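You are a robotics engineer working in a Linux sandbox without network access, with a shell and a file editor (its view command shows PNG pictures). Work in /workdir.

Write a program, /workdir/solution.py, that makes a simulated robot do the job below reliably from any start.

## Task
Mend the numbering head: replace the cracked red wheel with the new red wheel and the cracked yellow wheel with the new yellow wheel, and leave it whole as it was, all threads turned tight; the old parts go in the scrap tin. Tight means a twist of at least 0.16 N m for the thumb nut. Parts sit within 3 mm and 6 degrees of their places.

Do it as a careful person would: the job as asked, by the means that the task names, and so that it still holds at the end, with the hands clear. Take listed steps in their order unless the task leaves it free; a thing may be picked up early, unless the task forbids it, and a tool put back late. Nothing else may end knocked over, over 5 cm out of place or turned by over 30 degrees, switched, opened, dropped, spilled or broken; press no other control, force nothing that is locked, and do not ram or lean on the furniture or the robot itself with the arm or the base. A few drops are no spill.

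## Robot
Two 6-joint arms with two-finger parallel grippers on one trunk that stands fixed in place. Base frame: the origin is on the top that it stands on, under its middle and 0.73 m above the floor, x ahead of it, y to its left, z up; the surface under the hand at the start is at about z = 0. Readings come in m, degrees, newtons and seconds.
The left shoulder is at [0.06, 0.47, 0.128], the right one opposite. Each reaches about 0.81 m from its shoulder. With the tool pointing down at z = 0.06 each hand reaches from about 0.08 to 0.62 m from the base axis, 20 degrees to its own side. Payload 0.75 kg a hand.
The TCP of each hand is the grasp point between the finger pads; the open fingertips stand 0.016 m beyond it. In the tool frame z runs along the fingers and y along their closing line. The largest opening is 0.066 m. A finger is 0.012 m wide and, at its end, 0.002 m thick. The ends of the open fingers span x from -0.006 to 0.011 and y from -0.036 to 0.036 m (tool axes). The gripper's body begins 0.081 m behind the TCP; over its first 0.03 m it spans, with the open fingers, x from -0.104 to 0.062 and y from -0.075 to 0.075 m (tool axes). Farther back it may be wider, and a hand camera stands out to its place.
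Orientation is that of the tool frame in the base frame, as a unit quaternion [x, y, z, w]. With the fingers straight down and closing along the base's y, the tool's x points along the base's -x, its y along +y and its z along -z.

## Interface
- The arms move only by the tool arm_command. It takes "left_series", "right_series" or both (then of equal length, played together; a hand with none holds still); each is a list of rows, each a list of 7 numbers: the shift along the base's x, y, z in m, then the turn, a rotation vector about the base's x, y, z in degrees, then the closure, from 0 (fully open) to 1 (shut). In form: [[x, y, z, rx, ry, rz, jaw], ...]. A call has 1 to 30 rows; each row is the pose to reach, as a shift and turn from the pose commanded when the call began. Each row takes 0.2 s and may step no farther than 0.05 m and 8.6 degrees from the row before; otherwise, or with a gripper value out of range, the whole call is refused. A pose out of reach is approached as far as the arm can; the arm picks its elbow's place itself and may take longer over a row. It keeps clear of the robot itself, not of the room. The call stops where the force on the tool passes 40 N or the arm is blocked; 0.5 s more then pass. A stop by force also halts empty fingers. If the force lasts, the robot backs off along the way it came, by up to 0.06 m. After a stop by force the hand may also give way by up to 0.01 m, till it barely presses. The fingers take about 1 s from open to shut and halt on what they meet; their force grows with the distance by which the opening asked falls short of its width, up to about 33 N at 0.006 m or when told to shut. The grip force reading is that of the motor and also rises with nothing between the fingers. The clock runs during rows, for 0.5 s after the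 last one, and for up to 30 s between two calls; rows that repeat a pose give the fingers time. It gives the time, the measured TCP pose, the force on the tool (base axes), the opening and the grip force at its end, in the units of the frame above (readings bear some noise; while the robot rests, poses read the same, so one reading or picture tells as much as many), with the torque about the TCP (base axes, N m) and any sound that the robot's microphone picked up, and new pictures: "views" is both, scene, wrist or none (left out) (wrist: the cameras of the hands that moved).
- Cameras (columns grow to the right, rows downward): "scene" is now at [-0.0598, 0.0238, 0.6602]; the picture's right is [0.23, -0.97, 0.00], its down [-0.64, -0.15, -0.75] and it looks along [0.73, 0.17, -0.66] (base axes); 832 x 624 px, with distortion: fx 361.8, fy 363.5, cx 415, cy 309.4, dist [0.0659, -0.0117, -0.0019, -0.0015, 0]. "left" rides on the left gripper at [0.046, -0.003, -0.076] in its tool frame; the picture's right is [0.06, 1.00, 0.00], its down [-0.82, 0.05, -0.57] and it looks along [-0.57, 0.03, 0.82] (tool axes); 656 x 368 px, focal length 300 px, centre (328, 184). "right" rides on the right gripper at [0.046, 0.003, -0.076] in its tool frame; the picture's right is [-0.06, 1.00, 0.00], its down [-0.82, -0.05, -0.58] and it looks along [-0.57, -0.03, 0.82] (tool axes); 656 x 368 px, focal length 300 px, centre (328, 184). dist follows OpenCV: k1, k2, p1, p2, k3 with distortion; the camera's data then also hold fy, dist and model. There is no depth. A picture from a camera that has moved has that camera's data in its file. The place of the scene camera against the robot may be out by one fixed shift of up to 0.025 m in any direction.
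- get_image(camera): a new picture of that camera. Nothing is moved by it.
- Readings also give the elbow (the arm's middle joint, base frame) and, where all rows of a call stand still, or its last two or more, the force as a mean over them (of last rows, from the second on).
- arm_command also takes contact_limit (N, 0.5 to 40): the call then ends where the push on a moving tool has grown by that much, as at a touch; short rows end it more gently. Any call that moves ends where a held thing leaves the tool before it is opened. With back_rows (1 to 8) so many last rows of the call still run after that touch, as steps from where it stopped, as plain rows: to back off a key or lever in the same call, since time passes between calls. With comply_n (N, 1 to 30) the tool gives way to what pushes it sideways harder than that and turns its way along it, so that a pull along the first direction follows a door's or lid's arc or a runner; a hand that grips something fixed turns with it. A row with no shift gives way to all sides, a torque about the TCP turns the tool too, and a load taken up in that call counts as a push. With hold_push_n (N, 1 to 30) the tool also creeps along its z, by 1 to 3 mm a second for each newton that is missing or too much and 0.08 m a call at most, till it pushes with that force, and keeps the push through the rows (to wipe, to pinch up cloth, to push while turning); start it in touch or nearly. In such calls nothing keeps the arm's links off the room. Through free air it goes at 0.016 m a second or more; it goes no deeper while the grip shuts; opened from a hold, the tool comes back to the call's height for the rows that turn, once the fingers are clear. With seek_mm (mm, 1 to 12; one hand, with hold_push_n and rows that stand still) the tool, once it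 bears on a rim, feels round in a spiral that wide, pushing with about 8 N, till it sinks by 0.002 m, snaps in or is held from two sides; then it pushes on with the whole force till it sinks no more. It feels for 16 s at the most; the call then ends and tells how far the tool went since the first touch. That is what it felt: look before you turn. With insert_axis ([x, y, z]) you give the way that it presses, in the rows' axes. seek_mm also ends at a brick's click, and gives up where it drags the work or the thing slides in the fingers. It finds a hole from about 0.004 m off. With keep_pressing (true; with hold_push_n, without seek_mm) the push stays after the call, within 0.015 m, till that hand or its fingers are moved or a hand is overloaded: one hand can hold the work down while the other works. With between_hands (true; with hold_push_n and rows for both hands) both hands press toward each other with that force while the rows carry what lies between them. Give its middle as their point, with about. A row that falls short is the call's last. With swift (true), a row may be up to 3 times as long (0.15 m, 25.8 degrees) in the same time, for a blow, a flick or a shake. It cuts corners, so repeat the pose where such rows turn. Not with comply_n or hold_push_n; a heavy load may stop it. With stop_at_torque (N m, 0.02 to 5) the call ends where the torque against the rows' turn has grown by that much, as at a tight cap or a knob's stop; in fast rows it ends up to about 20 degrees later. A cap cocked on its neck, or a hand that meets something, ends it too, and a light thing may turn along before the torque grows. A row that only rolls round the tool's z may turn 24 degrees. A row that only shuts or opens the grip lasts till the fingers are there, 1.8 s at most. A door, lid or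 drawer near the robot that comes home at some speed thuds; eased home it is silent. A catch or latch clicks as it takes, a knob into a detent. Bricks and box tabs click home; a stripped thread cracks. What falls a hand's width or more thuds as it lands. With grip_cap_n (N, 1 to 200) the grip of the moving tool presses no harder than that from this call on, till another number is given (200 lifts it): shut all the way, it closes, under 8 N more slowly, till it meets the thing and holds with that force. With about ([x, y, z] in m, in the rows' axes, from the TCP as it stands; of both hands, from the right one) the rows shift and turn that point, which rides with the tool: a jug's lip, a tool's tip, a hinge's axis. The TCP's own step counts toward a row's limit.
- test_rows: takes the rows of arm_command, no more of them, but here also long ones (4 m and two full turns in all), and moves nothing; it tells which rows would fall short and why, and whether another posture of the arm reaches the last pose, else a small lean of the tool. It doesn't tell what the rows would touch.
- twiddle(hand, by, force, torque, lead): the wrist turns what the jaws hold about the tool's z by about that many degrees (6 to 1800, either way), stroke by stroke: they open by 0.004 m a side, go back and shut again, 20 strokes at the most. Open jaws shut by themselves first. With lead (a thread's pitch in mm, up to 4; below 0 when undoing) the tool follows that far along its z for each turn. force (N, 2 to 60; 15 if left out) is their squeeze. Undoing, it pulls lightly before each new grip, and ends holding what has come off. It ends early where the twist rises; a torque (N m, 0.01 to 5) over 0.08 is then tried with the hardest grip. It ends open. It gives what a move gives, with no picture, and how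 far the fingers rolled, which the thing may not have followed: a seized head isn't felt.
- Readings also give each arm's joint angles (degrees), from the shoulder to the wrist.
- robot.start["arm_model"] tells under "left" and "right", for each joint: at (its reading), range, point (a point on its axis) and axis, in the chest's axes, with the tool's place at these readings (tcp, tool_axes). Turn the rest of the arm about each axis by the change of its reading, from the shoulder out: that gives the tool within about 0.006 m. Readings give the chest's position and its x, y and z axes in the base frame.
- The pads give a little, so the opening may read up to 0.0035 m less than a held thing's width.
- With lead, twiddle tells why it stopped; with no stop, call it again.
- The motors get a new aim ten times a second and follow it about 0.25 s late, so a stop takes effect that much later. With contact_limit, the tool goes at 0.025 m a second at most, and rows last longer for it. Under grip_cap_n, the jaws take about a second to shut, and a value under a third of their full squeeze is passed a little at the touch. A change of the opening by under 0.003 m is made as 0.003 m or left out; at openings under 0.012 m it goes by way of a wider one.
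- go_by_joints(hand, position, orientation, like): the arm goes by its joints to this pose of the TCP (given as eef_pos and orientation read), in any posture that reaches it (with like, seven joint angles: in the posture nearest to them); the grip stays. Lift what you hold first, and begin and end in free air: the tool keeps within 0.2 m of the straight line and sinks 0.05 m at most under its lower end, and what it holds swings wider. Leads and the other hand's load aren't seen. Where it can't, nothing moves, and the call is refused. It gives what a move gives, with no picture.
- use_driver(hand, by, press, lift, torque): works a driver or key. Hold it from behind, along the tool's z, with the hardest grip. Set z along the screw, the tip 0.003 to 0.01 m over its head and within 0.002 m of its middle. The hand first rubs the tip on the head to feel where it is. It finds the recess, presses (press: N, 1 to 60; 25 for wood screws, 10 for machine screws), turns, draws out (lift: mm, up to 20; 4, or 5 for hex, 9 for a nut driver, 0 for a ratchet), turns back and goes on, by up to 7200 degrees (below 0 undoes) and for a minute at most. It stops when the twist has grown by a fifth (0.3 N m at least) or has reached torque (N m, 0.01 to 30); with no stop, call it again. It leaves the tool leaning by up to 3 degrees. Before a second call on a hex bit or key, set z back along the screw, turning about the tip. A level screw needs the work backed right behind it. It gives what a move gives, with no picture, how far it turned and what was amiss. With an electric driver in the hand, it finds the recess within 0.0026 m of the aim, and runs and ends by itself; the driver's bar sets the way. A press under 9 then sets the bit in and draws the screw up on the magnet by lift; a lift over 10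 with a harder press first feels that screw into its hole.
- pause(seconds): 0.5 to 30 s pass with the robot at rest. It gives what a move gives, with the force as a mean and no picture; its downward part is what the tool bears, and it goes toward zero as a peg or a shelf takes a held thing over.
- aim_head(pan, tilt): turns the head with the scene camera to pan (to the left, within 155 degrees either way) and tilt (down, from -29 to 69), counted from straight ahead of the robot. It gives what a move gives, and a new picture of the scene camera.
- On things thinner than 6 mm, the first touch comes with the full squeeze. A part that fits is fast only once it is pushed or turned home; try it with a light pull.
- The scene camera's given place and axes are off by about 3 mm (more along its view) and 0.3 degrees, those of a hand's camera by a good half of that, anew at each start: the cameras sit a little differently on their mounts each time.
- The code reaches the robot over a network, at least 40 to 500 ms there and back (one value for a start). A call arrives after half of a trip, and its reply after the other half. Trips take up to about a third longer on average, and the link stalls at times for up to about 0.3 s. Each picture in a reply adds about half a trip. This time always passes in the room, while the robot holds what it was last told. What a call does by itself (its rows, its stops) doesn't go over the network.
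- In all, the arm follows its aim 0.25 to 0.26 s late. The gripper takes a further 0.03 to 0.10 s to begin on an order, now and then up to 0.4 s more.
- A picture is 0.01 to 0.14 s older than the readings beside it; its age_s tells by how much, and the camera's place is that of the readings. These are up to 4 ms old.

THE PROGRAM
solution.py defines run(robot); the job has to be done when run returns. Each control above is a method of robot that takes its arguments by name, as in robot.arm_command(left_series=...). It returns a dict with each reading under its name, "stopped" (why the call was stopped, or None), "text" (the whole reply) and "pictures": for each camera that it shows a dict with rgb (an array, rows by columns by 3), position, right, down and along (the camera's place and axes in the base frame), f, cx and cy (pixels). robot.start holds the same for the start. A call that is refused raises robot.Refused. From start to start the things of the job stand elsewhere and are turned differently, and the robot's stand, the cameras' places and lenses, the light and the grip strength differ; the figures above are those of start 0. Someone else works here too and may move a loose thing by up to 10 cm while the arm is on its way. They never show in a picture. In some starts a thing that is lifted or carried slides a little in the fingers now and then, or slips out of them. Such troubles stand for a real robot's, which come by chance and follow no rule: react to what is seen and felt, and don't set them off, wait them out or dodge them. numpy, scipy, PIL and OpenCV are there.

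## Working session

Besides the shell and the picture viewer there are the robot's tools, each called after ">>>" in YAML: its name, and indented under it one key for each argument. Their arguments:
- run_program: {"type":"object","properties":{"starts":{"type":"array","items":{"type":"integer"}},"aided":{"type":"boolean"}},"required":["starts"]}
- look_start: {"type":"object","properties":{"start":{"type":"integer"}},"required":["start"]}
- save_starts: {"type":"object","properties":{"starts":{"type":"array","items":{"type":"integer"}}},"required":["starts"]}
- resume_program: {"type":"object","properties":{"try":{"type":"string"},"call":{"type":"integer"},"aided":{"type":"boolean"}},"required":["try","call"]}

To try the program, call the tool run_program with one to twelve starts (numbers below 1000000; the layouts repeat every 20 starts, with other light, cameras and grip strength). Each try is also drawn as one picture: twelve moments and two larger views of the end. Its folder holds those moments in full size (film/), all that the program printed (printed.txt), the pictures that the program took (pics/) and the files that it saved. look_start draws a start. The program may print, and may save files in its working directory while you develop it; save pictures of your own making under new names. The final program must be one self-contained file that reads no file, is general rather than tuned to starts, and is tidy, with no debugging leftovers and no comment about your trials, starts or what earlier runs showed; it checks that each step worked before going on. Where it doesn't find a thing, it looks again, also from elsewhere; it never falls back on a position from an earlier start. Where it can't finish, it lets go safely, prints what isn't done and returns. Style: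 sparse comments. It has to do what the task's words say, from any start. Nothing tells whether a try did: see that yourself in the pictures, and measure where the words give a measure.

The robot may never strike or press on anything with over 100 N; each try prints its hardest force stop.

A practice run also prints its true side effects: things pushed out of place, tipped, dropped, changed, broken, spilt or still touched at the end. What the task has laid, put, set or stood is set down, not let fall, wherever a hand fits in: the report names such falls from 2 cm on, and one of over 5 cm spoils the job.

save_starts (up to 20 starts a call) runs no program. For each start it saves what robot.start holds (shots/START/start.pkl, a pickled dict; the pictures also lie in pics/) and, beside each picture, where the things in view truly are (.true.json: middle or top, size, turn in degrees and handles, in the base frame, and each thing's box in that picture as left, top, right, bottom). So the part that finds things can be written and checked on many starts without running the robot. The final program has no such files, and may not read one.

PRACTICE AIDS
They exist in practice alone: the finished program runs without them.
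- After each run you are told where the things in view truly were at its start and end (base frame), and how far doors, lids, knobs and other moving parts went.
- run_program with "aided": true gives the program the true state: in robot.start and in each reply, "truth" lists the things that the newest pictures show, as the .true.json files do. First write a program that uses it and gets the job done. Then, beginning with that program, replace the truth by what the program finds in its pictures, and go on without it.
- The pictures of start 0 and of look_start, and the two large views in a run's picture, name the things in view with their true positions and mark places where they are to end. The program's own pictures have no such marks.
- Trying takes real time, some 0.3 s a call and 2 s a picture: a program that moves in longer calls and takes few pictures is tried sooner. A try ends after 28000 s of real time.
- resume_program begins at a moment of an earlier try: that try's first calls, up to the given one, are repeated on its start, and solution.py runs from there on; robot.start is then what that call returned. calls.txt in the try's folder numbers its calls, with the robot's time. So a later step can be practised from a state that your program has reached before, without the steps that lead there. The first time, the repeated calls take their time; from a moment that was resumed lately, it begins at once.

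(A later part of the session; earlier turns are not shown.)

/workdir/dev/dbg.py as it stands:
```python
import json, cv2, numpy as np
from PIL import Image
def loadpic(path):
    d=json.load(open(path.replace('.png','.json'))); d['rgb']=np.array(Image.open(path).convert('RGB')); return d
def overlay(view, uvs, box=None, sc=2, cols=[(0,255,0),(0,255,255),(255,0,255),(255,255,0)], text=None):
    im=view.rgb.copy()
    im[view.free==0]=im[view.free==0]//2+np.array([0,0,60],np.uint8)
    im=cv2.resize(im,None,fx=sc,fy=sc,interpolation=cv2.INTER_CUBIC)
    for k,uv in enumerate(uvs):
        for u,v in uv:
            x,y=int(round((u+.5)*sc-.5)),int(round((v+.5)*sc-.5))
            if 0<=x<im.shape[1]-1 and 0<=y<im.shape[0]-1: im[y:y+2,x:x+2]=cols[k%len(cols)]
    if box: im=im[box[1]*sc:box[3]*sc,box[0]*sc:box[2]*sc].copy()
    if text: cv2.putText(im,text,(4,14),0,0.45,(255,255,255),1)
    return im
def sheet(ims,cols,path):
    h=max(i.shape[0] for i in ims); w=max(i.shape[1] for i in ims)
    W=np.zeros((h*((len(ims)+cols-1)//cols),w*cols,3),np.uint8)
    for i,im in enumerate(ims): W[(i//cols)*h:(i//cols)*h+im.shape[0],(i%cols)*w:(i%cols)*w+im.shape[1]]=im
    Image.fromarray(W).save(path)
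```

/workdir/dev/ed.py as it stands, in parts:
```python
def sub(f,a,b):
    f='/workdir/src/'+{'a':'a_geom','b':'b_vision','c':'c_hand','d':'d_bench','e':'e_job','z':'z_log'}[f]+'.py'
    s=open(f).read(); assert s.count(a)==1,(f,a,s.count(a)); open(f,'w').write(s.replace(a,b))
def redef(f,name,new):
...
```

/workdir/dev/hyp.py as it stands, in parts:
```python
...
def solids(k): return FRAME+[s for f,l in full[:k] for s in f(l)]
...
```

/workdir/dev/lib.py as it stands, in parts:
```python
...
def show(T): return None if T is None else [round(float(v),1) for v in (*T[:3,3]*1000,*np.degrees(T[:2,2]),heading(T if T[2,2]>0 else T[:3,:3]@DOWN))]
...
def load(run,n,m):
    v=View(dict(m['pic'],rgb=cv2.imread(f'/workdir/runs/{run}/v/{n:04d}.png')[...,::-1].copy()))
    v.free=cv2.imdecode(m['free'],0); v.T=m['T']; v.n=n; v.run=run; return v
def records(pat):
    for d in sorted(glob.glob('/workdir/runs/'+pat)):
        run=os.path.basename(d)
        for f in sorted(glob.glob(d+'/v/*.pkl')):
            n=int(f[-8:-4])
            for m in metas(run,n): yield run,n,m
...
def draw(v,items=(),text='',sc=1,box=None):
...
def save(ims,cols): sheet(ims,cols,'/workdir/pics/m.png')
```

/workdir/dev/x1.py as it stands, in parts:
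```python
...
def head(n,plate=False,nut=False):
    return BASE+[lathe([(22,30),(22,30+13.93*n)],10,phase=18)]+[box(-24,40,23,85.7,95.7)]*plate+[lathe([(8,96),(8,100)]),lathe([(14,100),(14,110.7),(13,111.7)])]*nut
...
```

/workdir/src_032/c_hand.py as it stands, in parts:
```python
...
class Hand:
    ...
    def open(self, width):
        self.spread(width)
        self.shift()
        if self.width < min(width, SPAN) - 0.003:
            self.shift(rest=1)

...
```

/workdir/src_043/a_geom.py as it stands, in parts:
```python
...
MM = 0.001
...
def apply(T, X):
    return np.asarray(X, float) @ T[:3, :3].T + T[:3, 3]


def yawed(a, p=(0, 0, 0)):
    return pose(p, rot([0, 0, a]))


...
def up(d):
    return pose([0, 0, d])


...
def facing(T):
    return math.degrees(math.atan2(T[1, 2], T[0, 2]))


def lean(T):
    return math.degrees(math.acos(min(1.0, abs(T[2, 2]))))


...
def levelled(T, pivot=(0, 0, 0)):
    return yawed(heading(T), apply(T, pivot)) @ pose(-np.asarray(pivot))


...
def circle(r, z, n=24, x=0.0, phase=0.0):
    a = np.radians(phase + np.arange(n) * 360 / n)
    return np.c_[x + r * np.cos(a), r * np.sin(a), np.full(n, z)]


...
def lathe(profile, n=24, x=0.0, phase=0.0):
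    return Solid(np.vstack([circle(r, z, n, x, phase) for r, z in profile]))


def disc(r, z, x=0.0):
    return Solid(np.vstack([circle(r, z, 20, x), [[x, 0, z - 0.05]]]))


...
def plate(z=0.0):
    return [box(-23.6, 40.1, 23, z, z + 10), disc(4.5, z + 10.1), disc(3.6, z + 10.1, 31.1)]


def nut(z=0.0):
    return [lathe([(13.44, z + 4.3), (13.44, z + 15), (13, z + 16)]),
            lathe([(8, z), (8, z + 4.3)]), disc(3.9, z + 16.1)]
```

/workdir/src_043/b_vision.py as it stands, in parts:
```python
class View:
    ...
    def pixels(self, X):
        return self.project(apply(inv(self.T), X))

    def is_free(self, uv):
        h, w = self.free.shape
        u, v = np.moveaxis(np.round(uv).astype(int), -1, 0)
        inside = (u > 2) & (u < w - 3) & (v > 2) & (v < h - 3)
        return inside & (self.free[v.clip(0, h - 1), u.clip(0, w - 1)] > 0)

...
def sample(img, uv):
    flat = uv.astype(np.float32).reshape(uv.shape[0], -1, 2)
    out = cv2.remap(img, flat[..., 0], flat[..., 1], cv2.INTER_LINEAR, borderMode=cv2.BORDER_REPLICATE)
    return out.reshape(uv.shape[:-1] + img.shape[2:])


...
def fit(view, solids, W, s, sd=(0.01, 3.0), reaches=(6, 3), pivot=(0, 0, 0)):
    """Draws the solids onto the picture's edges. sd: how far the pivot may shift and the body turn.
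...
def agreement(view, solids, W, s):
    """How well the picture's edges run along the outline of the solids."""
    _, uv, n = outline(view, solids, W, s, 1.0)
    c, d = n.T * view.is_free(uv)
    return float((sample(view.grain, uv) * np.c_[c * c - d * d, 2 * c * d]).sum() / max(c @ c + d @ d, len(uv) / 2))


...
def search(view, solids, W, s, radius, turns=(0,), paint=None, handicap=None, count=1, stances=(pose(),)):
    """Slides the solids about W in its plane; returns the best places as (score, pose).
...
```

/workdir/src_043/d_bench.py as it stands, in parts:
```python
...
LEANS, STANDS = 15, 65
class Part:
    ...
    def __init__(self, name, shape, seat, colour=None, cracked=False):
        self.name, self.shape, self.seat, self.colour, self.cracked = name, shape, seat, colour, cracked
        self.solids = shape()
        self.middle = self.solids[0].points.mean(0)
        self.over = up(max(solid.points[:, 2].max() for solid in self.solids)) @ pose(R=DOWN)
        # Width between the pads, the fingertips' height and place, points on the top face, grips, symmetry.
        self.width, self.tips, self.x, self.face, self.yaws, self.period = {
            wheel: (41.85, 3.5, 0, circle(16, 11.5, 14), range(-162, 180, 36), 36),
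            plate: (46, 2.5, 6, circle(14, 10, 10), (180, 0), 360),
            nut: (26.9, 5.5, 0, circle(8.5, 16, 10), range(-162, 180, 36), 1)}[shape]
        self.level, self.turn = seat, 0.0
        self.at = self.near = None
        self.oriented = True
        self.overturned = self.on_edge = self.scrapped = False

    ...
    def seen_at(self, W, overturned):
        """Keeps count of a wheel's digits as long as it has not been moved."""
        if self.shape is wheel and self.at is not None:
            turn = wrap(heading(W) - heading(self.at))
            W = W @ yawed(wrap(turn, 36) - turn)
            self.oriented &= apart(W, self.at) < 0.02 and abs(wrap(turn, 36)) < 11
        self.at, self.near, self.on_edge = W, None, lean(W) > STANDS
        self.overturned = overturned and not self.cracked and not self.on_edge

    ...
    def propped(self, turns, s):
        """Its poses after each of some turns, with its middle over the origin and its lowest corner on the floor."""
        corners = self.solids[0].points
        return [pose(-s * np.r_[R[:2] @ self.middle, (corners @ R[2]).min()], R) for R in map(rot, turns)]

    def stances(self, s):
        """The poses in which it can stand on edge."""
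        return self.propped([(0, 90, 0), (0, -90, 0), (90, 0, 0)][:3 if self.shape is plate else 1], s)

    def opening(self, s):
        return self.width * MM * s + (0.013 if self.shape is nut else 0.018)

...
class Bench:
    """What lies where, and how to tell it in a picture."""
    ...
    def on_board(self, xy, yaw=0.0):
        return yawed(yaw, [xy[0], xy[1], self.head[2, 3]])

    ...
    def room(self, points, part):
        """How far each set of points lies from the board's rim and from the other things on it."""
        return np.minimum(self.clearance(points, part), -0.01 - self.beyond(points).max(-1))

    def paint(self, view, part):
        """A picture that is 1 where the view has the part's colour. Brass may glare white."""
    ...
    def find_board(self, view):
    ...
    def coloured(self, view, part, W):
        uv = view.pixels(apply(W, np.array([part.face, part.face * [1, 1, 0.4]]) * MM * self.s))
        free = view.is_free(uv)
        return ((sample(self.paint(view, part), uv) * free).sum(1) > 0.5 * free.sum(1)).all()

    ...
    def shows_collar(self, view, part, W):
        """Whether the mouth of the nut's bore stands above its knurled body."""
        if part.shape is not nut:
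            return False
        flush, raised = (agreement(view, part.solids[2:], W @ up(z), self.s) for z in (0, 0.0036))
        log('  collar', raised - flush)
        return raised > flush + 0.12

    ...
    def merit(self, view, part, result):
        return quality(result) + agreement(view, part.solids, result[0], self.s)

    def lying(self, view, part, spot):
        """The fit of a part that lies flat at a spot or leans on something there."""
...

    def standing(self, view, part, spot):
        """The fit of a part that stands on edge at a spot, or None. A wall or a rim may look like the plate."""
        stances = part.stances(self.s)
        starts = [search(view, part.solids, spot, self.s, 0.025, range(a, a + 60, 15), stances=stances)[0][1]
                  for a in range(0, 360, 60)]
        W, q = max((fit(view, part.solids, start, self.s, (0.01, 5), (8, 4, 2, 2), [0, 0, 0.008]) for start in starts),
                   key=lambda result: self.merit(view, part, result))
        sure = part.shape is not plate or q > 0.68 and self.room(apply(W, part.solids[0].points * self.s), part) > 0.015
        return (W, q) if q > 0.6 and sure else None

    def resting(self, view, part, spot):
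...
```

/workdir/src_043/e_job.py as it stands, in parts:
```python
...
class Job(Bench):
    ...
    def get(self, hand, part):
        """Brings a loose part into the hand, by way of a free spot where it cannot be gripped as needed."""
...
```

View /workdir/pics/m.png

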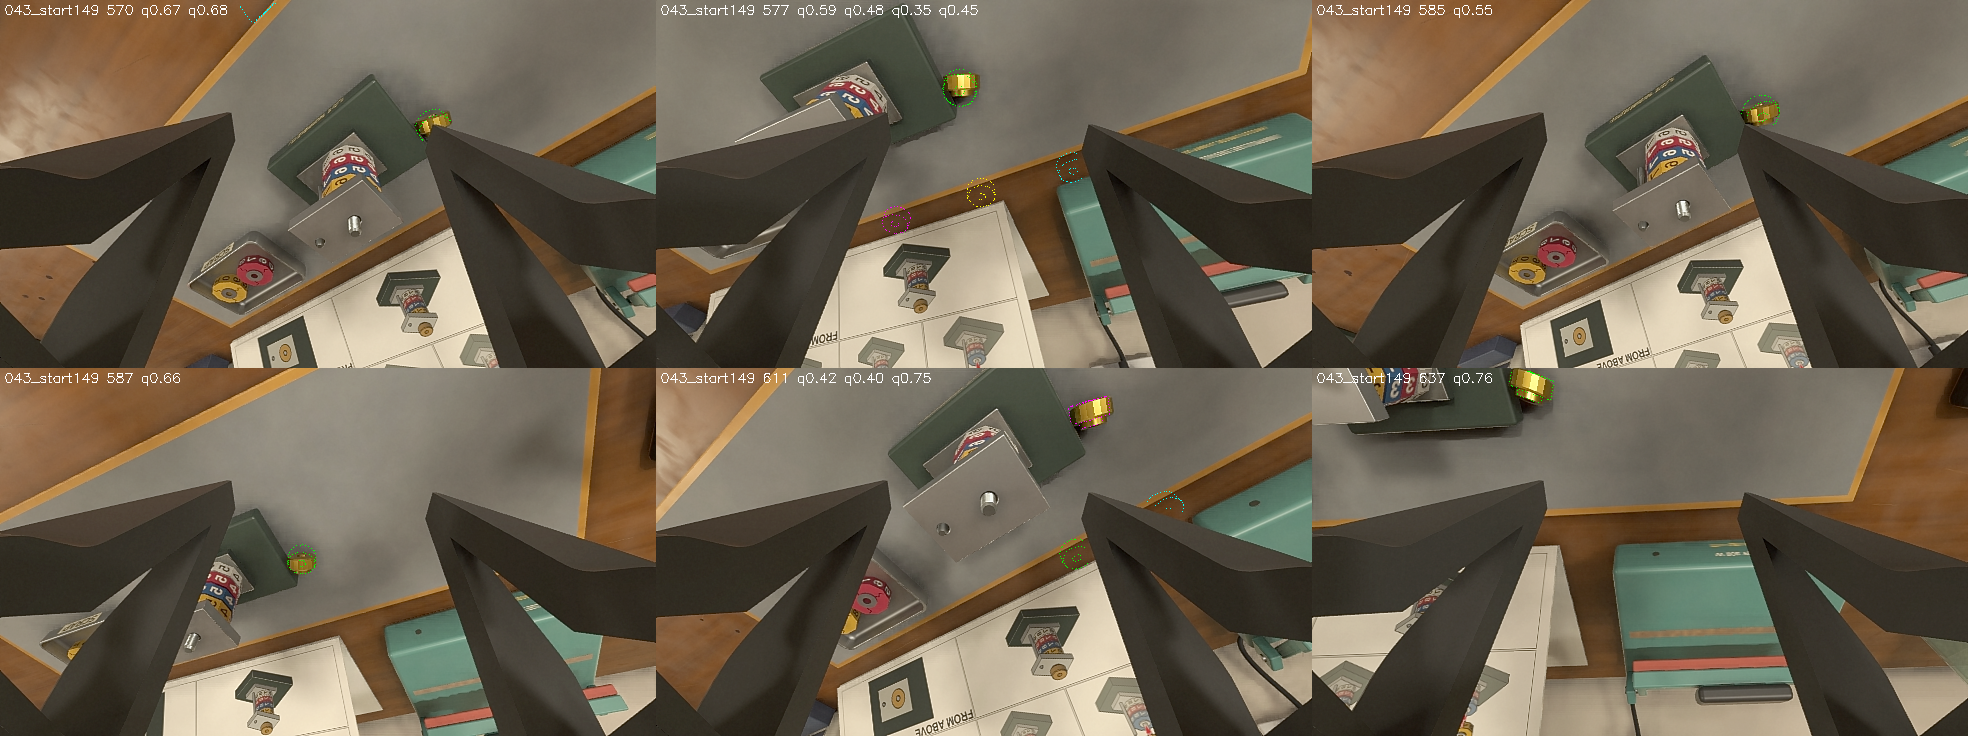

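```bash
cd /workdir && cat dev/t_col.py; cat dev/reg.py; cat > dev/t149.py <<'EOF'
exec(open('/workdir/dev/lib.py').read())
run='043_start149'
B=Bench(); 
recs=list(records(run))
for r,n,m in recs:
    if m.get('name')=='scene' and B.board is None:
        B.find_board(load(r,n,m))
    if m.get('name')=='head' and m['q']>0.6: B.head=levelled(m['W'],[0,0,0.1]); B.s=m['s']
    if m.get('name')=='tin' and m['q']>0.5: B.tin=m['W']
    if m.get('name')=='thumb nut' and n>565 and np.hypot(*(m['W'][:2,3]-[0.337,0.198]))<0.02:
        v=load(r,n,m); W=m['W']; p=B.nut
        uv = v.pixels(apply(W, np.array([p.face, p.face * [1, 1, 0.4]]) * MM * B.s)); free=v.is_free(uv)
        spot=B.on_board(apply(W,p.middle*B.s))
        st=B.standing(v,p,spot)
        print(n,show(W),'q%.2f'%m['q'],'merit %.2f'%B.merit(v,p,(W,m['q'])),(sample(B.paint(v,p),uv)*free).sum(1),free.sum(1),'| standing',st and (show(st[0]),round(st[1],2),round(B.merit(v,p,st),2),B.coloured(v,p,st[0])))
EOF
python dev/t149.py
```

```text
exec(open('/workdir/dev/lib.py').read())
cur=None; out=[]
for run,n,m in records(sys.argv[1]):
    if run!=cur: cur=run; B=Bench(); k=0; P={p.name:p for p in B.parts}
    if m.get('name')=='head' and m['q']>0.55:
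        B.head=levelled(m['W']); B.s=m['s']; k+=1
        if k<5: B.board=B.head.copy(); B.half=np.array([.343,.138])
    if m.get('name') in P and m['q']>0.55 and B.board is not None and 'near' not in m:
        part=P[m['name']]
        if part is B.nut and apart(m['W'],B.head)<0.005: continue
        v=load(run,n,m); uv=v.pixels(apply(m['W'], np.array([part.face, part.face * [1, 1, 0.4]]) * MM * B.s)); free=v.is_free(uv)
        r=(sample(B.paint(v, part), uv) * free).sum(1)/free.sum(1).clip(1)
        if r[0]>0.5: out.append((round(float(r[1]),2),round(float(r[0]),2),run,n,m['name'],round(lean(m['W']))))
out.sort(); print(len(out)); [print(o) for o in out[:4]]; print([o[:2] for o in out if o[5]>65][:6])
exec(open('dev/lib.py').read())
cur=None; seen=set(); tot=bad=0
for run,n,m in records(sys.argv[1]):
    if run!=cur: cur=run; B=Bench(); B.stack=[]; k=0; P={p.name:p for p in B.parts}
    if m.get('name')=='head' and m['q']>0.55:
        B.head=levelled(m['W']); B.s=m['s']; k+=1
        if k<5: B.board=B.head.copy(); B.half=np.array([.343,.138])
    if m.get('name')=='tin': B.tin=levelled(m['W'])
    if 'near' in m and m['q']>0.58 and (run,n) not in seen and m['name'] in P:
        seen.add((run,n)); v=load(run,n,m); part=P[m['name']]
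        W=B.recognise(v,part,m['near'],0.03 if part.cracked and B.in_tin(m['W']) else 0.12); tot+=1
        if W is None or apart(W,m['W'])>0.003 or abs(lean(W)-lean(m['W']))>8:
            bad+=1; print(run,n,m['name'],round(m['q'],2),show(m['W']),'->',show(W))
print(tot,bad)
570 [337.5, 196.9, 4.0, -0.0, 0.2, -6.1] q0.67 merit 1.07 [1. 6.] [1 6] | standing ([349.1, 197.3, 18.0, -57.2, 4.0, 176.0], 0.77, 1.18, np.False_)
577 [339.3, 193.1, -4.7, -0.2, 0.3, -13.1] q0.59 merit 1.03 [ 6.55 10.  ] [10 10] | standing ([342.3, 195.1, 20.6, -54.7, 16.0, 164.3], 0.69, 1.02, np.True_)
585 [330.3, 199.5, 9.0, 0.3, 0.1, -13.1] q0.55 merit 0.88 [7.   6.45] [7 9] | standing ([334.2, 189.6, 15.2, 29.6, 49.0, 58.8], 0.73, 1.04, np.True_)
587 [334.4, 197.4, 2.6, 0.3, 0.1, -2.6] q0.66 merit 1.18 [10.    6.81] [10 10] | standing ([346.4, 196.8, 11.9, -57.3, 0.2, 179.9], 0.67, 1.04, np.True_)
589 [340.4, 194.0, -10.5, -0.2, -0.4, -4.2] q0.62 merit 1.05 [ 7.75 10.  ] [10 10] | standing ([334.8, 201.0, 15.9, -11.5, -56.1, -101.3], 0.71, 0.98, np.False_)
595 [332.5, 197.7, 1.8, -0.0, 0.4, -7.5] q0.60 merit 1.06 [4. 4.] [4 4] | standing ([337.3, 196.4, 17.7, 55.4, -14.4, -14.1], 0.65, 1.01, np.False_)
611 [341.5, 196.9, 12.0, -54.2, 14.8, 164.8] q0.75 merit 1.33 [ 7.27 10.  ] [10 10] | standing ([341.5, 196.8, 12.3, -54.1, 15.0, 164.8], 0.75, 1.34, np.True_)
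633 [334.1, 197.1, 3.3, 0.7, -0.2, -12.2] q0.62 merit 1.14 [10.  7.] [10 10] | standing ([343.9, 197.7, 15.2, -57.3, 1.1, 178.8], 0.71, 1.07, np.True_)
635 [331.8, 197.8, -2.7, 0.1, 0.0, 148.2] q0.56 merit 0.92 [7.97 6.  ] [10 10] | standing ([335.7, 200.1, 13.5, -12.5, -55.9, -103.0], 0.71, 0.97, np.True_)
637 [342.4, 193.5, 17.2, -53.6, 18.1, 161.7] q0.76 merit 1.38 [ 6.56 10.  ] [ 7 10] | standing ([342.5, 193.5, 16.7, -54.0, 17.2, 162.6], 0.73, 1.36, np.True_)
650 [338.9, 196.5, 20.0, -54.0, 15.5, 164.1] q0.71 merit 1.35 [ 7.8 10. ] [10 10] | standing ([339.0, 196.9, 20.0, -53.9, 15.3, 163.8], 0.69, 1.33, np.True_)
652 [340.8, 192.6, -5.9, -0.3, 0.6, 19.1] q0.62 merit 1.03 [6.19 8.43] [10 10] | standing ([345.1, 207.0, 9.5, -19.3, -53.9, -110.1], 0.64, 0.9, np.True_)
656 [337.3, 194.7, 0.0, 0.2, 0.1, 8.8] q0.63 merit 1.06 [ 6.78 10.  ] [10 10] | standing ([343.1, 194.7, 16.3, -55.2, 14.1, 165.8], 0.67, 0.98, np.True_)
662 [337.2, 202.4, -3.2, 0.4, 0.3, -7.8] q0.60 merit 0.96 [6.   4.48] [6 7] | standing ([332.0, 192.3, 18.3, 29.0, 49.4, 59.7], 0.67, 1.03, np.True_)
670 [335.5, 196.0, 1.3, 0.2, 0.3, -5.2] q0.62 merit 1.10 [10.    6.89] [10 10] | standing ([342.1, 198.3, 17.7, -57.2, 1.1, 178.8], 0.67, 1.09, np.True_)
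672 [341.4, 193.2, -16.6, 0.4, 0.3, 4.9] q0.57 merit 0.96 [ 9.15 10.  ] [10 10] | standing ([333.9, 201.3, 17.5, -12.5, -55.9, -102.4], 0.71, 1.0, np.False_)
674 [333.6, 197.2, -1.6, 0.1, 0.4, 11.4] q0.60 merit 1.15 [5. 5.] [5 5] | standing ([331.9, 208.5, 20.0, -14.7, -55.4, -104.9], 0.7, 1.06, np.True_)
676 [337.9, 194.6, -4.8, -0.0, 0.0, 10.6] q0.63 merit 1.04 [ 7.01 10.  ] [10 10] | standing ([334.1, 201.0, 16.9, -12.6, -55.8, -102.6], 0.72, 1.11, np.False_)
712 [330.1, 198.4, 8.0, 0.5, 0.4, 1.8] q0.67 merit 1.20 [10.    6.11] [10 10] | standing None
716 [341.7, 194.3, 18.9, -54.2, 17.2, 162.7] q0.75 merit 1.37 [ 4.66 10.  ] [ 7 10] | standing ([342.2, 193.9, 18.0, -53.8, 17.4, 162.5], 0.76, 1.4, np.True_)
732 [339.5, 197.1, 19.4, -53.7, 16.3, 163.1] q0.73 merit 1.35 [ 7.97 10.  ] [10 10] | standing ([341.0, 196.4, 20.6, -55.5, 13.9, 166.1], 0.62, 0.86, np.True_)
734 [335.7, 195.7, 8.7, -0.2, 0.2, 16.4] q0.64 merit 1.10 [ 6.73 10.  ] [10 10] | standing ([344.5, 207.9, 12.7, -16.2, -54.9, -106.5], 0.64, 0.93, np.True_)
738 [335.9, 196.5, 14.6, 0.2, -0.8, 14.0] q0.56 merit 0.97 [6.94 9.31] [10 10] | standing ([337.4, 192.2, 11.0, -54.6, 17.4, 163.5], 0.66, 1.21, np.True_)
740 [335.7, 195.9, 11.6, 0.9, -1.4, 7.3] q0.53 merit 0.87 [7.15 9.99] [10 10] | standing ([338.7, 192.7, 9.9, -54.6, 17.1, 162.1], 0.7, 1.22, np.True_)
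746 [335.5, 197.4, 15.6, -0.4, -0.1, 19.0] q0.64 merit 1.09 [8.16 9.74] [10 10] | standing ([336.9, 194.6, 15.4, -51.2, 25.7, 153.4], 0.72, 1.12, np.True_)
750 [332.7, 194.9, 3.2, 0.6, -0.4, 17.7] q0.62 merit 1.08 [8.73 9.27] [10 10] | standing ([336.8, 194.7, 17.1, -51.7, 24.7, 154.4], 0.68, 1.11, np.True_)
756 [324.9, 198.4, -2.8, -0.3, -1.1, -13.1] q0.64 merit 1.19 [10. 10.] [10 10] | standing ([301.2, 164.4, 19.1, -3.6, 57.2, 93.5], 0.71, 1.36, np.False_)
758 [328.7, 191.0, -17.9, 0.5, -1.0, -9.4] q0.69 merit 1.16 [9.   9.84] [10 10] | standing ([338.2, 195.2, 16.4, -54.7, 17.1, 162.7], 0.67, 1.18, np.True_)
760 [327.8, 191.0, -19.3, 0.3, -0.7, -10.6] q0.69 merit 1.15 [ 9.46 10.  ] [10 10] | standing ([337.1, 195.8, 15.9, -54.6, 17.4, 162.3], 0.73, 1.19, np.True_)
```

```bash
cd /workdir && cat > dev/t149b.py <<'EOF'
exec(open('/workdir/dev/lib.py').read())
run='043_start149'
B=Bench(); ims=[]; done=set()
for r,n,m in records(run):
    if m.get('name')=='scene' and B.board is None: B.find_board(load(r,n,m))
    if m.get('name')=='head' and m['q']>0.6: B.head=levelled(m['W'],[0,0,0.1]); B.s=m['s']
    if n in (577,587,589,611,613,633,639,652,712,734,738,740,746,758,760) and n not in done:
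        done.add(n); v=load(r,n,m); p=B.nut
        W0=yawed(162.5,[0.337,0.196,B.head[2,3]])@p.stances(B.s)[0]
        st=search(v,p.solids,W0,B.s,0.012)[0]
        W,q=fit(v,p.solids,st[1],B.s,(0.01,5),(8,4,2,2),[0,0,0.008])
        u=v.pixels(apply(W0,p.middle)); box=[u[0]-45,u[1]-40,u[0]+45,u[1]+40]
        print(n,round(st[0],2),show(W),round(q,2),round(B.merit(v,p,(W,q)),2),B.coloured(v,p,W))
        ims.append(draw(v,[(p.solids,W,B.s)],str(n),4,box))
save(ims,5)
EOF
python dev/t149b.py
```

```text
577 0.37 [342.8, 194.9, 19.1, -54.7, 16.2, 163.9] 0.68 0.99 True
587 0.4 [346.3, 195.1, 20.4, -54.9, 16.3, 163.2] 0.57 1.01 True
589 0.26 [342.4, 195.1, 19.6, -54.9, 15.6, 163.7] 0.6 0.86 True
611 0.28 [339.2, 196.2, 21.2, -53.4, 17.4, 162.1] 0.72 1.3 True
613 0.3 [342.0, 194.3, 19.2, -54.8, 16.5, 163.3] 0.63 0.89 True
633 0.42 [348.6, 194.5, 17.5, -54.7, 16.9, 163.0] 0.58 0.99 True
639 0.28 [341.0, 195.1, 18.1, -53.8, 15.7, 163.7] 0.75 1.25 True
652 0.33 [342.4, 194.4, 21.0, -55.1, 15.2, 164.6] 0.65 0.88 True
712 0.38 [347.5, 194.1, 18.4, -54.5, 17.6, 162.2] 0.53 0.91 True
734 0.32 [343.2, 194.2, 18.2, -55.1, 15.4, 164.0] 0.65 0.92 True
738 0.59 [337.6, 191.1, 10.0, -54.0, 18.7, 162.8] 0.71 1.27 True
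740 0.53 [339.2, 194.0, 12.0, -54.3, 18.2, 161.6] 0.66 1.16 True
746 0.45 [337.4, 195.0, 16.2, -53.7, 20.0, 159.6] 0.73 1.19 True
758 0.47 [336.1, 190.8, 16.7, -55.1, 15.5, 164.3] 0.75 1.13 True
760 0.48 [337.5, 195.5, 15.7, -54.3, 18.1, 161.6] 0.67 1.17 True
```

View /workdir/pics/m.png

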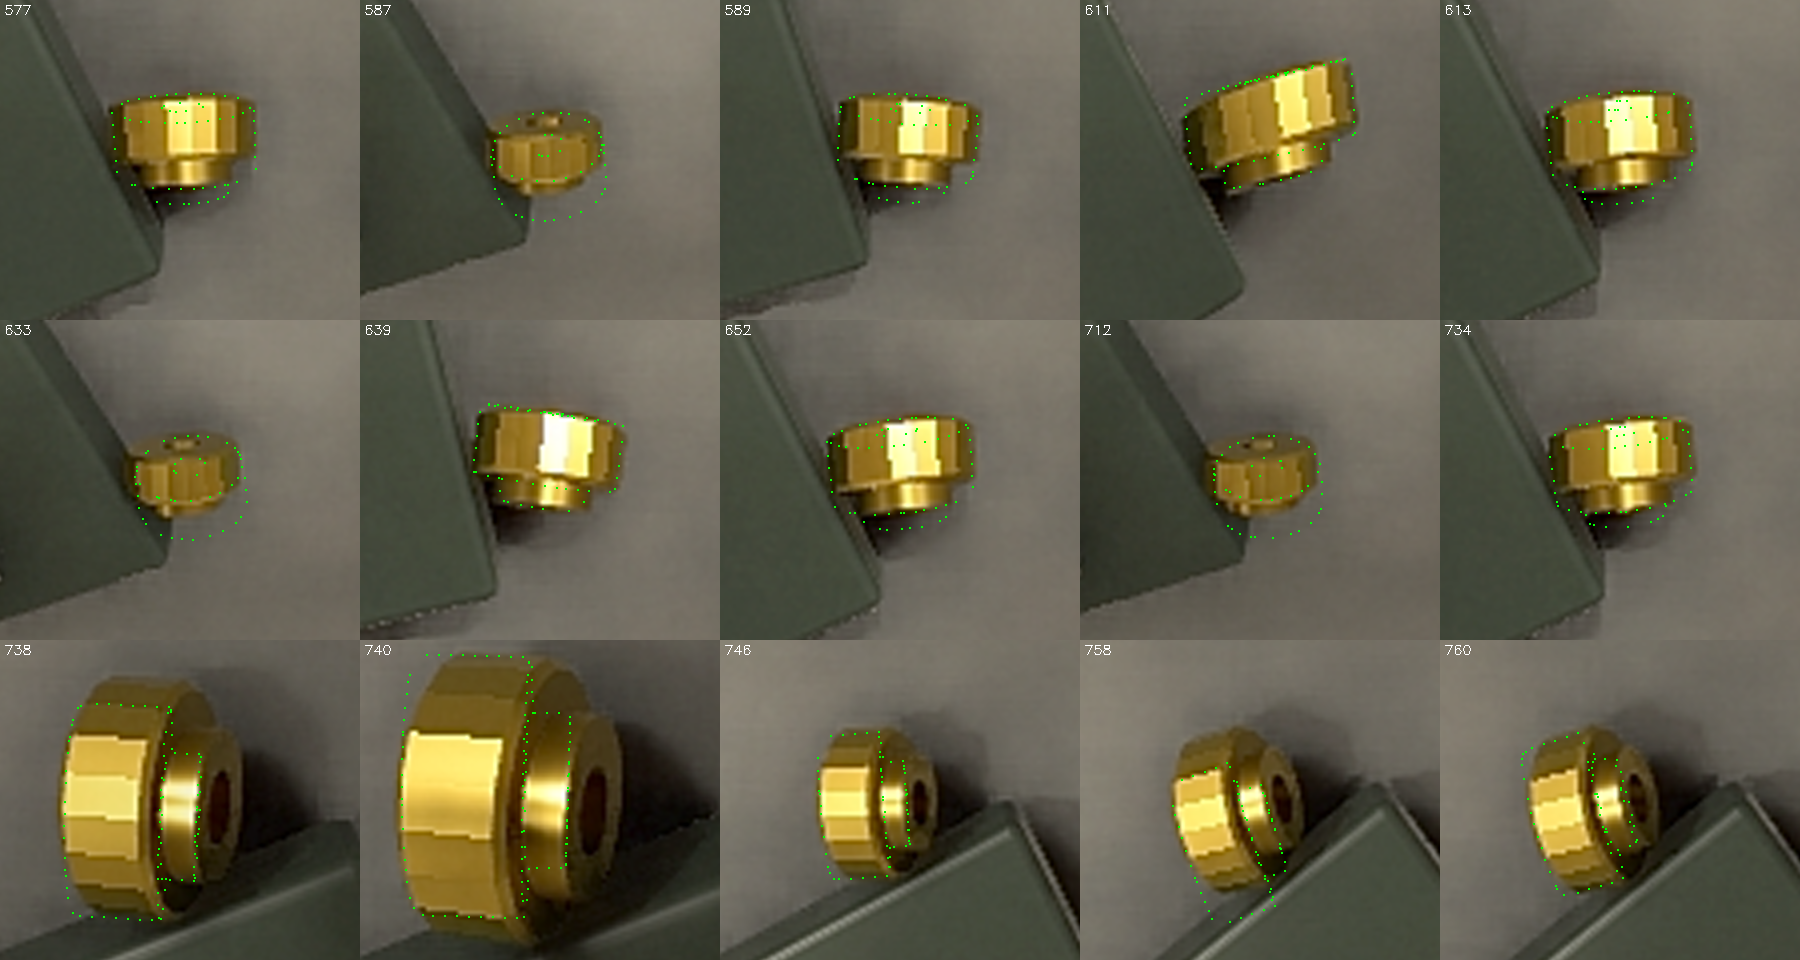

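```bash
cd /workdir && cat dev/ed.py; cat > dev/t149c.py <<'EOF'
exec(open('/workdir/dev/lib.py').read())
run='043_start149'
B=Bench(); ims=[]; done=set()
def standing(self, view, part, spot, tilts, sd):
    stances = part.propped([(0,a,0) for a in tilts], self.s)
    starts = [search(view, part.solids, spot, self.s, 0.025, range(a, a + 60, 15), stances=[st])[0][1]
              for a in range(0, 360, 60) for st in stances]
    return max((fit(view, part.solids, start, self.s, (0.01, sd), (8, 4, 2, 2), [0, 0, 0.008]) for start in starts),
               key=lambda result: self.merit(view, part, result))
for r,n,m in records(run):
    if m.get('name')=='scene' and B.board is None: B.find_board(load(r,n,m))
    if m.get('name')=='head' and m['q']>0.6: B.head=levelled(m['W'],[0,0,0.1]); B.s=m['s']
    if n in (570,577,587,589,611,613,633,639,652,712,734,738,740,746,758) and n not in done:
        done.add(n); v=load(r,n,m); p=B.nut
        spot=B.on_board([0.337,0.196]); t=time.time()
        W,q=standing(B,v,p,spot,(30,60,90,120,150),8); t=time.time()-t
        ly=B.lying(v,p,search(v,p.solids,spot,B.s,0.012)[0][1])
        u=v.pixels(apply(spot,p.middle)); box=[u[0]-45,u[1]-40,u[0]+45,u[1]+40]
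        print(n,(apply(W,p.middle*B.s)*1000).round(1),'tilt %.0f facing %.0f'%(np.degrees(np.arccos(W[2,2])),facing(W)),round(q,2),round(B.merit(v,p,(W,q)),2),B.coloured(v,p,W),'lying %.2f'%B.merit(v,p,ly),'%.1fs'%t)
        ims.append(draw(v,[(p.solids,W,B.s)],str(n),3,box))
save(ims,5)
EOF
python dev/t149c.py
```

```text
def sub(f,a,b):
    f='/workdir/src/'+{'a':'a_geom','b':'b_vision','c':'c_hand','d':'d_bench','e':'e_job','z':'z_log'}[f]+'.py'
    s=open(f).read(); assert s.count(a)==1,(f,a,s.count(a)); open(f,'w').write(s.replace(a,b))
def redef(f,name,new):
    import re
    f='/workdir/src/'+{'a':'a_geom','b':'b_vision','c':'c_hand','d':'d_bench','e':'e_job','z':'z_log'}[f]+'.py'
    L=open(f).read().split('\n'); i=[k for k,l in enumerate(L) if re.match(r'\s*(def|class) '+name+r'\b',l)]; assert len(i)==1,(name,i); i=i[0]
    ind=len(L[i])-len(L[i].lstrip()); j=i+1
    while j<len(L) and (not L[j].strip() or len(L[j])-len(L[j].lstrip())>ind): j+=1
    if new:
        while not L[j-1].strip(): j-=1
    open(f,'w').write('\n'.join(L[:i]+(new.strip('\n').split('\n') if new else [])+L[j:]))
570 [329.7 198.2  20.8] tilt 119 facing 163 0.85 1.55 True lying 0.93 0.5s
577 [331.5 198.   13.3] tilt 110 facing 167 0.79 1.24 True lying 1.01 0.6s
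587 [332.5 198.2  16.4] tilt 113 facing 159 0.71 1.27 True lying 1.15 0.5s
589 [331.1 198.4  13.5] tilt 111 facing 167 0.83 1.33 True lying 1.04 0.6s
611 [330.1 199.7  10.9] tilt 102 facing 165 0.74 1.33 True lying 0.83 0.7s
613 [330.5 197.6  15.2] tilt 108 facing 165 0.81 1.31 True lying 1.05 0.6s
633 [334.3 197.   13.4] tilt 113 facing 167 0.78 1.35 True lying 1.16 0.5s
639 [330.4 198.2  13.8] tilt 103 facing 164 0.77 1.27 True lying 1.10 0.7s
652 [337.2 194.8  13.2] tilt 61 facing 164 0.67 1.16 True lying 1.05 0.6s
712 [333.3 197.3  15.9] tilt 23 facing 68 0.71 1.24 True lying 1.21 0.5s
734 [335.8 196.4  19.4] tilt 153 facing -3 0.62 1.13 True lying 1.11 0.6s
738 [335.1 196.4  18.5] tilt 63 facing -12 0.72 1.37 True lying 1.00 1.0s
740 [335.8 195.9  18.8] tilt 63 facing -10 0.69 1.29 True lying 0.89 1.1s
746 [332.9 195.   10.3] tilt 61 facing -12 0.75 1.34 True lying 1.17 0.6s
758 [333.4 195.6  12.7] tilt 62 facing -13 0.78 1.4 True lying 1.18 0.6s
```

View /workdir/pics/m.png

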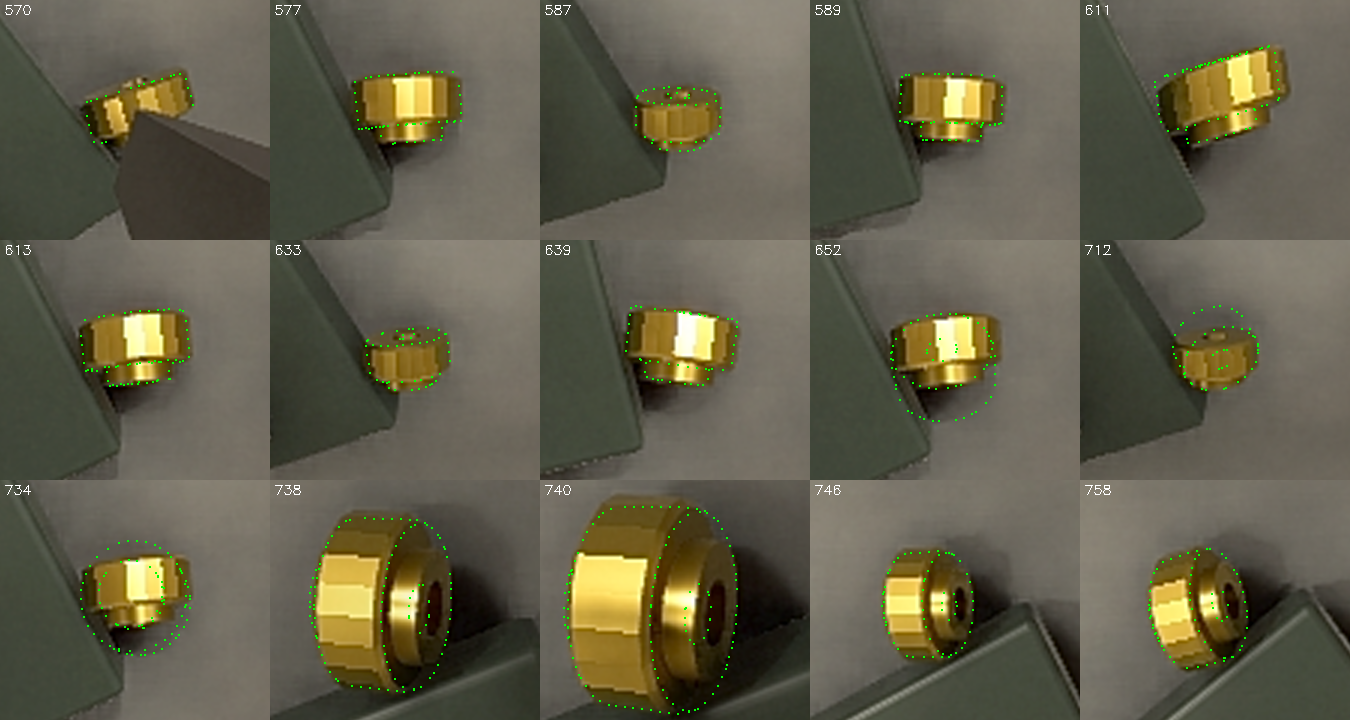

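```bash
cd /workdir && python - <<'EOF'
exec(open('dev/ed.py').read())
sub('a',"lathe([(8, z), (8, z + 4.3)]), disc(3.9, z + 16.1)]","lathe([(8, z), (8, z + 4.3)]), disc(3.9, z - 0.1), disc(3.9, z + 16.1)]")
sub('d',"agreement(view, part.solids[2:], W @ up(z), self.s)","agreement(view, part.solids[-1:], W @ up(z), self.s)")
sub('d',"nut: (26.9, 5.5, 0, circle(8.5, 16, 10), range(-162, 180, 36), 1)}","nut: (26.9, 5.5, 0, circle(8.5, 16, 10), range(-174, 180, 12), 1)}")
sub('d',"self.at, self.near, self.on_edge = W, None, lean(W) > STANDS","self.at, self.near, self.on_edge = W, None, lean(W) > (LEANS if self.shape is nut else STANDS)")
redef('d','stances','''
    def stances(self, s):
        """The poses in which it can stand on edge."""
        return self.propped({wheel: [(0, 90, 0)], plate: [(0, 90, 0), (0, -90, 0), (90, 0, 0)],
                             nut: [(0, 90, 0), (0, 65, 0), (0, 115, 0)]}[self.shape], s)
''')
redef('d','standing','''
    def standing(self, view, part, spot):
        """The fit of a part that stands on edge at a spot, or None. A wall or a rim may look like the plate."""
        starts = [search(view, part.solids, spot, self.s, 0.025, range(a, a + 60, 15), stances=[stance])[0][1]
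                  for a in range(0, 360, 60) for stance in part.stances(self.s)]
        W, q = max((fit(view, part.solids, start, self.s, (0.01, 5), (8, 4, 2, 2), [0, 0, 0.008]) for start in starts),
                   key=lambda result: self.merit(view, part, result))
        sure = part.shape is not plate or q > 0.68 and self.room(apply(W, part.solids[0].points * self.s), part) > 0.015
        return (W, q) if q > 0.6 and sure else None
''')
EOF
sed -i 's/^        st=B.standing(v,p,spot)/        st=B.resting(v,p,spot)/' dev/t149.py; python dev/t149.py | sed 's/.*|//' | paste - <(python dev/t149.py | cut -d' ' -f1) | cut -c1-150; nproc; for p in '040_*' '041_*' '043_*' '03[0-9]_*' '042_*'; do (OMP_NUM_THREADS=1 python dev/reg.py "$p" > /tmp/reg_${p:0:3}.txt 2>&1 &) ; done; sleep 200; tail -n 30 /tmp/reg_*.txt | cut -c1-170
```

```text
 standing ([339.0, 195.3, 27.0, -48.8, 14.3, 164.4], 0.86, 1.59, np.True_)	570
 standing ([341.9, 195.6, 17.9, -52.1, 13.3, 164.9], 0.79, 1.28, np.True_)	577
 standing ([340.8, 198.4, 20.4, -48.5, 13.7, 164.7], 0.83, 1.44, np.True_)	585
 standing ([344.0, 194.9, 19.1, -51.1, 13.7, 164.9], 0.81, 1.4, np.True_)	587
 standing ([342.0, 196.0, 17.3, -52.3, 11.9, 166.3], 0.82, 1.33, np.True_)	589
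 standing ([340.3, 182.1, 23.0, -7.2, 53.7, 100.5], 0.77, 1.32, np.False_)	595
 standing ([343.3, 197.8, 10.8, -52.4, 12.8, 165.8], 0.78, 1.36, np.True_)	611
 standing ([344.8, 194.4, 17.9, -51.2, 12.1, 165.7], 0.77, 1.36, np.True_)	633
 standing ([343.2, 195.4, 14.7, -52.3, 11.6, 166.4], 0.82, 1.33, np.True_)	635
 standing ([325.9, 186.2, 22.2, 16.3, 52.0, 73.5], 0.82, 1.39, np.True_)	637
 standing ([343.2, 197.7, 8.7, -52.3, 14.1, 165.1], 0.79, 1.38, np.True_)	650
 standing ([342.7, 194.7, 16.3, -52.2, 13.0, 165.4], 0.82, 1.34, np.True_)	652
 standing ([342.1, 195.4, 16.0, -51.9, 12.7, 165.6], 0.8, 1.32, np.True_)	656
 standing ([341.0, 198.4, 20.7, -48.2, 13.6, 164.6], 0.8, 1.45, np.True_)	662
 standing ([344.3, 194.2, 18.4, -51.0, 13.5, 165.0], 0.75, 1.34, np.True_)	670
 standing ([343.9, 196.0, 12.4, -51.8, 13.5, 165.1], 0.82, 1.33, np.True_)	672
 standing ([342.8, 194.7, 23.0, -51.0, 14.2, 165.7], 0.77, 1.26, np.False_)	674
 standing ([341.8, 195.9, 17.1, -52.3, 12.9, 166.1], 0.81, 1.31, np.True_)	676
 standing ([343.0, 194.1, 20.1, -50.8, 14.3, 164.5], 0.77, 1.37, np.True_)	712
 standing ([341.8, 194.2, 19.2, -53.9, 17.6, 162.3], 0.76, 1.39, np.True_)	716
 standing ([340.2, 197.4, 19.7, -52.7, 14.7, 164.5], 0.77, 1.37, np.True_)	732
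 standing ([342.5, 194.8, 17.6, -52.7, 13.3, 165.3], 0.8, 1.28, np.True_)	734
 standing ([341.3, 194.1, 18.6, -51.3, 14.2, 164.9], 0.71, 1.34, np.True_)	738
 standing ([325.5, 197.6, 13.3, 50.2, -8.5, -6.7], 0.71, 1.31, np.True_)	740
 standing ([324.7, 200.4, 17.3, 50.7, -13.8, -15.4], 0.76, 1.34, np.True_)	746
 standing ([339.9, 194.3, 17.0, -51.1, 11.7, 166.7], 0.78, 1.33, np.True_)	750
 standing ([338.7, 195.9, 23.2, -49.7, 14.1, 164.5], 0.76, 1.42, np.True_)	756
 standing ([340.1, 194.0, 16.3, -50.6, 12.9, 165.8], 0.78, 1.36, np.True_)	758
 standing ([339.7, 194.6, 16.9, -50.9, 12.5, 165.5], 0.77, 1.36, np.True_)	760
2
==> /tmp/reg_03[.txt <==

==> /tmp/reg_040.txt <==
120 0

==> /tmp/reg_041.txt <==
041_start132 428 end plate 0.72 [359.6, 105.4, 59.4, -33.3, 25.1, -174.4] -> None
041_start132 432 end plate 0.73 [348.0, 100.6, 50.1, 2.6, 25.7, 176.3] -> None
041_start135 570 thumb nut 0.72 [458.0, -92.4, 11.4, -56.8, -1.5, -178.6] -> None
041_start135 572 thumb nut 0.76 [418.6, -40.4, 11.6, 57.2, 2.6, 2.5] -> None
041_start135 582 thumb nut 0.76 [436.7, 66.1, 10.6, 56.9, -1.9, -2.0] -> None
041_start135 588 thumb nut 0.68 [450.7, -36.6, 13.1, -57.0, 6.2, 173.7] -> None
041_start135 591 thumb nut 0.74 [415.8, -41.1, 25.2, 57.3, 0.6, 0.5] -> [404.0, -48.5, 12.2, -54.9, -15.9, -164.0]
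041_start135 597 thumb nut 0.7 [436.0, 254.0, 10.4, 57.1, 1.5, 1.5] -> None
041_start135 602 thumb nut 0.68 [414.5, -42.1, 13.5, 56.0, 10.7, 11.3] -> [527.8, -50.7, -17.8, 0.8, 0.9, 12.9]
041_start135 606 thumb nut 0.62 [255.0, 173.9, -7.7, 0.1, 0.0, -12.4] -> None
041_start135 638 thumb nut 0.84 [309.8, 184.1, 28.9, 4.5, 57.1, 85.1] -> None
041_start135 649 thumb nut 0.76 [295.9, 176.2, 20.3, -0.1, 0.0, -27.8] -> None
041_start135 651 thumb nut 0.77 [327.6, 186.8, 33.0, 1.1, 57.3, 88.8] -> None
041_start135 655 thumb nut 0.69 [413.3, -50.9, 18.8, 56.8, -3.3, -3.2] -> None
041_start135 663 thumb nut 0.68 [399.8, -44.8, 16.9, -57.2, 1.9, 178.2] -> None
041_start135 679 thumb nut 0.79 [295.3, 174.8, 18.4, -0.1, 0.0, -10.6] -> None
041_start135 702 thumb nut 0.83 [327.7, 182.7, 30.5, 2.0, 57.3, 88.0] -> [254.1, 188.7, 11.9, 16.6, 54.5, 73.1]
041_start135 713 thumb nut 0.83 [294.4, 175.2, 18.1, -0.1, 0.0, -10.1] -> None
041_start135 715 thumb nut 0.83 [328.3, 186.9, 33.5, 0.7, 57.3, 89.2] -> None
041_start135 719 thumb nut 0.7 [412.3, -48.4, 13.8, 56.8, -3.1, -3.0] -> None
041_start135 727 thumb nut 0.69 [400.8, -44.7, 16.3, -57.2, 2.5, 177.5] -> None
041_start135 729 thumb nut 0.69 [328.9, -64.9, 12.4, 57.0, 2.6, 2.6] -> [528.4, -50.8, -19.9, 1.0, 0.7, 3.5]
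041_start135 743 thumb nut 0.75 [294.7, 174.7, 17.9, -0.0, 0.0, 14.8] -> None
142 23

==> /tmp/reg_042.txt <==
9 0

==> /tmp/reg_043.txt <==
043_start149 587 thumb nut 0.66 [334.4, 197.4, 2.6, 0.3, 0.1, -2.6] -> [344.0, 195.1, 19.2, -51.1, 13.1, 165.2]
043_start149 589 thumb nut 0.62 [340.4, 194.0, -10.5, -0.2, -0.4, -4.2] -> [342.1, 196.0, 17.0, -52.3, 11.8, 166.3]
043_start149 595 thumb nut 0.6 [332.5, 197.7, 1.8, -0.0, 0.4, -7.5] -> None
043_start149 611 thumb nut 0.75 [341.5, 196.9, 12.0, -54.2, 14.8, 164.8] -> [343.3, 197.9, 10.6, -52.5, 12.4, 166.2]
043_start149 622 thumb nut 0.61 [449.2, -100.8, 21.5, -57.0, 1.3, 178.8] -> None
043_start149 625 thumb nut 0.7 [219.9, 30.2, 18.4, -57.1, -4.1, -176.0] -> [344.7, 200.9, 12.2, -51.1, 13.5, 165.2]
043_start149 629 thumb nut 0.7 [219.8, -93.5, 18.5, -57.3, -0.7, -179.3] -> None
043_start149 633 thumb nut 0.62 [334.1, 197.1, 3.3, 0.7, -0.2, -12.2] -> [344.2, 194.4, 18.8, -51.0, 12.7, 165.4]
043_start149 637 thumb nut 0.76 [342.4, 193.5, 17.2, -53.6, 18.1, 161.7] -> [326.4, 185.2, 19.5, 16.6, 51.6, 73.2]
043_start149 644 thumb nut 0.62 [425.4, -120.4, 24.9, -57.2, 0.8, 178.9] -> None
043_start149 652 thumb nut 0.62 [340.8, 192.6, -5.9, -0.3, 0.6, 19.1] -> [342.8, 194.7, 15.8, -52.5, 13.7, 165.0]
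043_start149 656 thumb nut 0.63 [337.3, 194.7, 0.0, 0.2, 0.1, 8.8] -> [342.5, 195.2, 14.9, -51.8, 12.7, 165.6]
043_start149 662 thumb nut 0.6 [337.2, 202.4, -3.2, 0.4, 0.3, -7.8] -> [340.6, 198.2, 21.6, -48.4, 13.7, 164.5]
043_start149 670 thumb nut 0.62 [335.5, 196.0, 1.3, 0.2, 0.3, -5.2] -> [344.2, 194.0, 18.6, -51.0, 13.9, 164.7]
043_start149 674 thumb nut 0.6 [333.6, 197.2, -1.6, 0.1, 0.4, 11.4] -> [335.0, 192.7, -13.0, -0.1, 0.4, -0.1]
043_start149 676 thumb nut 0.63 [337.9, 194.6, -4.8, -0.0, 0.0, 10.6] -> [343.3, 194.8, 11.4, -52.3, 13.3, 164.9]
043_start149 679 thumb nut 0.72 [204.4, -123.6, 17.1, 57.2, -0.8, -0.8] -> [204.2, -130.0, 16.6, 57.2, -1.2, -1.1]
043_start149 704 thumb nut 0.74 [220.0, 19.9, 18.6, -57.2, -3.4, -176.7] -> [340.0, 198.7, 20.6, -48.5, 13.2, 164.8]
043_start149 708 thumb nut 0.73 [227.2, -97.5, 18.5, -57.2, -3.2, -176.8] -> [397.7, -107.2, 19.9, -55.9, 12.4, 167.4]
043_start149 710 thumb nut 0.69 [391.8, -109.5, 19.3, 41.5, 39.3, 43.3] -> [435.3, 11.4, 20.4, 52.5, 2.1, 1.4]
043_start149 712 thumb nut 0.67 [330.1, 198.4, 8.0, 0.5, 0.4, 1.8] -> [342.7, 194.2, 20.4, -50.7, 14.5, 164.4]
043_start149 721 thumb nut 0.71 [204.7, -126.4, 16.7, 57.1, -0.7, -0.7] -> [370.9, -117.8, 11.5, 42.8, -26.1, -31.3]
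043_start149 732 thumb nut 0.73 [339.5, 197.1, 19.4, -53.7, 16.3, 163.1] -> [343.6, 198.1, 9.1, -52.4, 14.0, 165.2]
043_start149 734 thumb nut 0.64 [335.7, 195.7, 8.7, -0.2, 0.2, 16.4] -> [341.9, 194.9, 19.3, -52.5, 13.9, 164.9]
043_start149 746 thumb nut 0.64 [335.5, 197.4, 15.6, -0.4, -0.1, 19.0] -> [339.9, 193.8, 15.8, -50.5, 12.8, 164.6]
043_start149 750 thumb nut 0.62 [332.7, 194.9, 3.2, 0.6, -0.4, 17.7] -> [339.8, 194.3, 16.8, -51.1, 11.9, 166.7]
043_start149 756 thumb nut 0.64 [324.9, 198.4, -2.8, -0.3, -1.1, -13.1] -> [338.7, 195.9, 23.3, -49.6, 14.2, 164.5]
043_start149 758 thumb nut 0.69 [328.7, 191.0, -17.9, 0.5, -1.0, -9.4] -> [340.3, 194.2, 17.0, -50.8, 12.5, 166.1]
043_start149 760 thumb nut 0.69 [327.8, 191.0, -19.3, 0.3, -0.7, -10.6] -> [339.6, 194.4, 16.2, -50.8, 12.7, 165.8]
152 31
```

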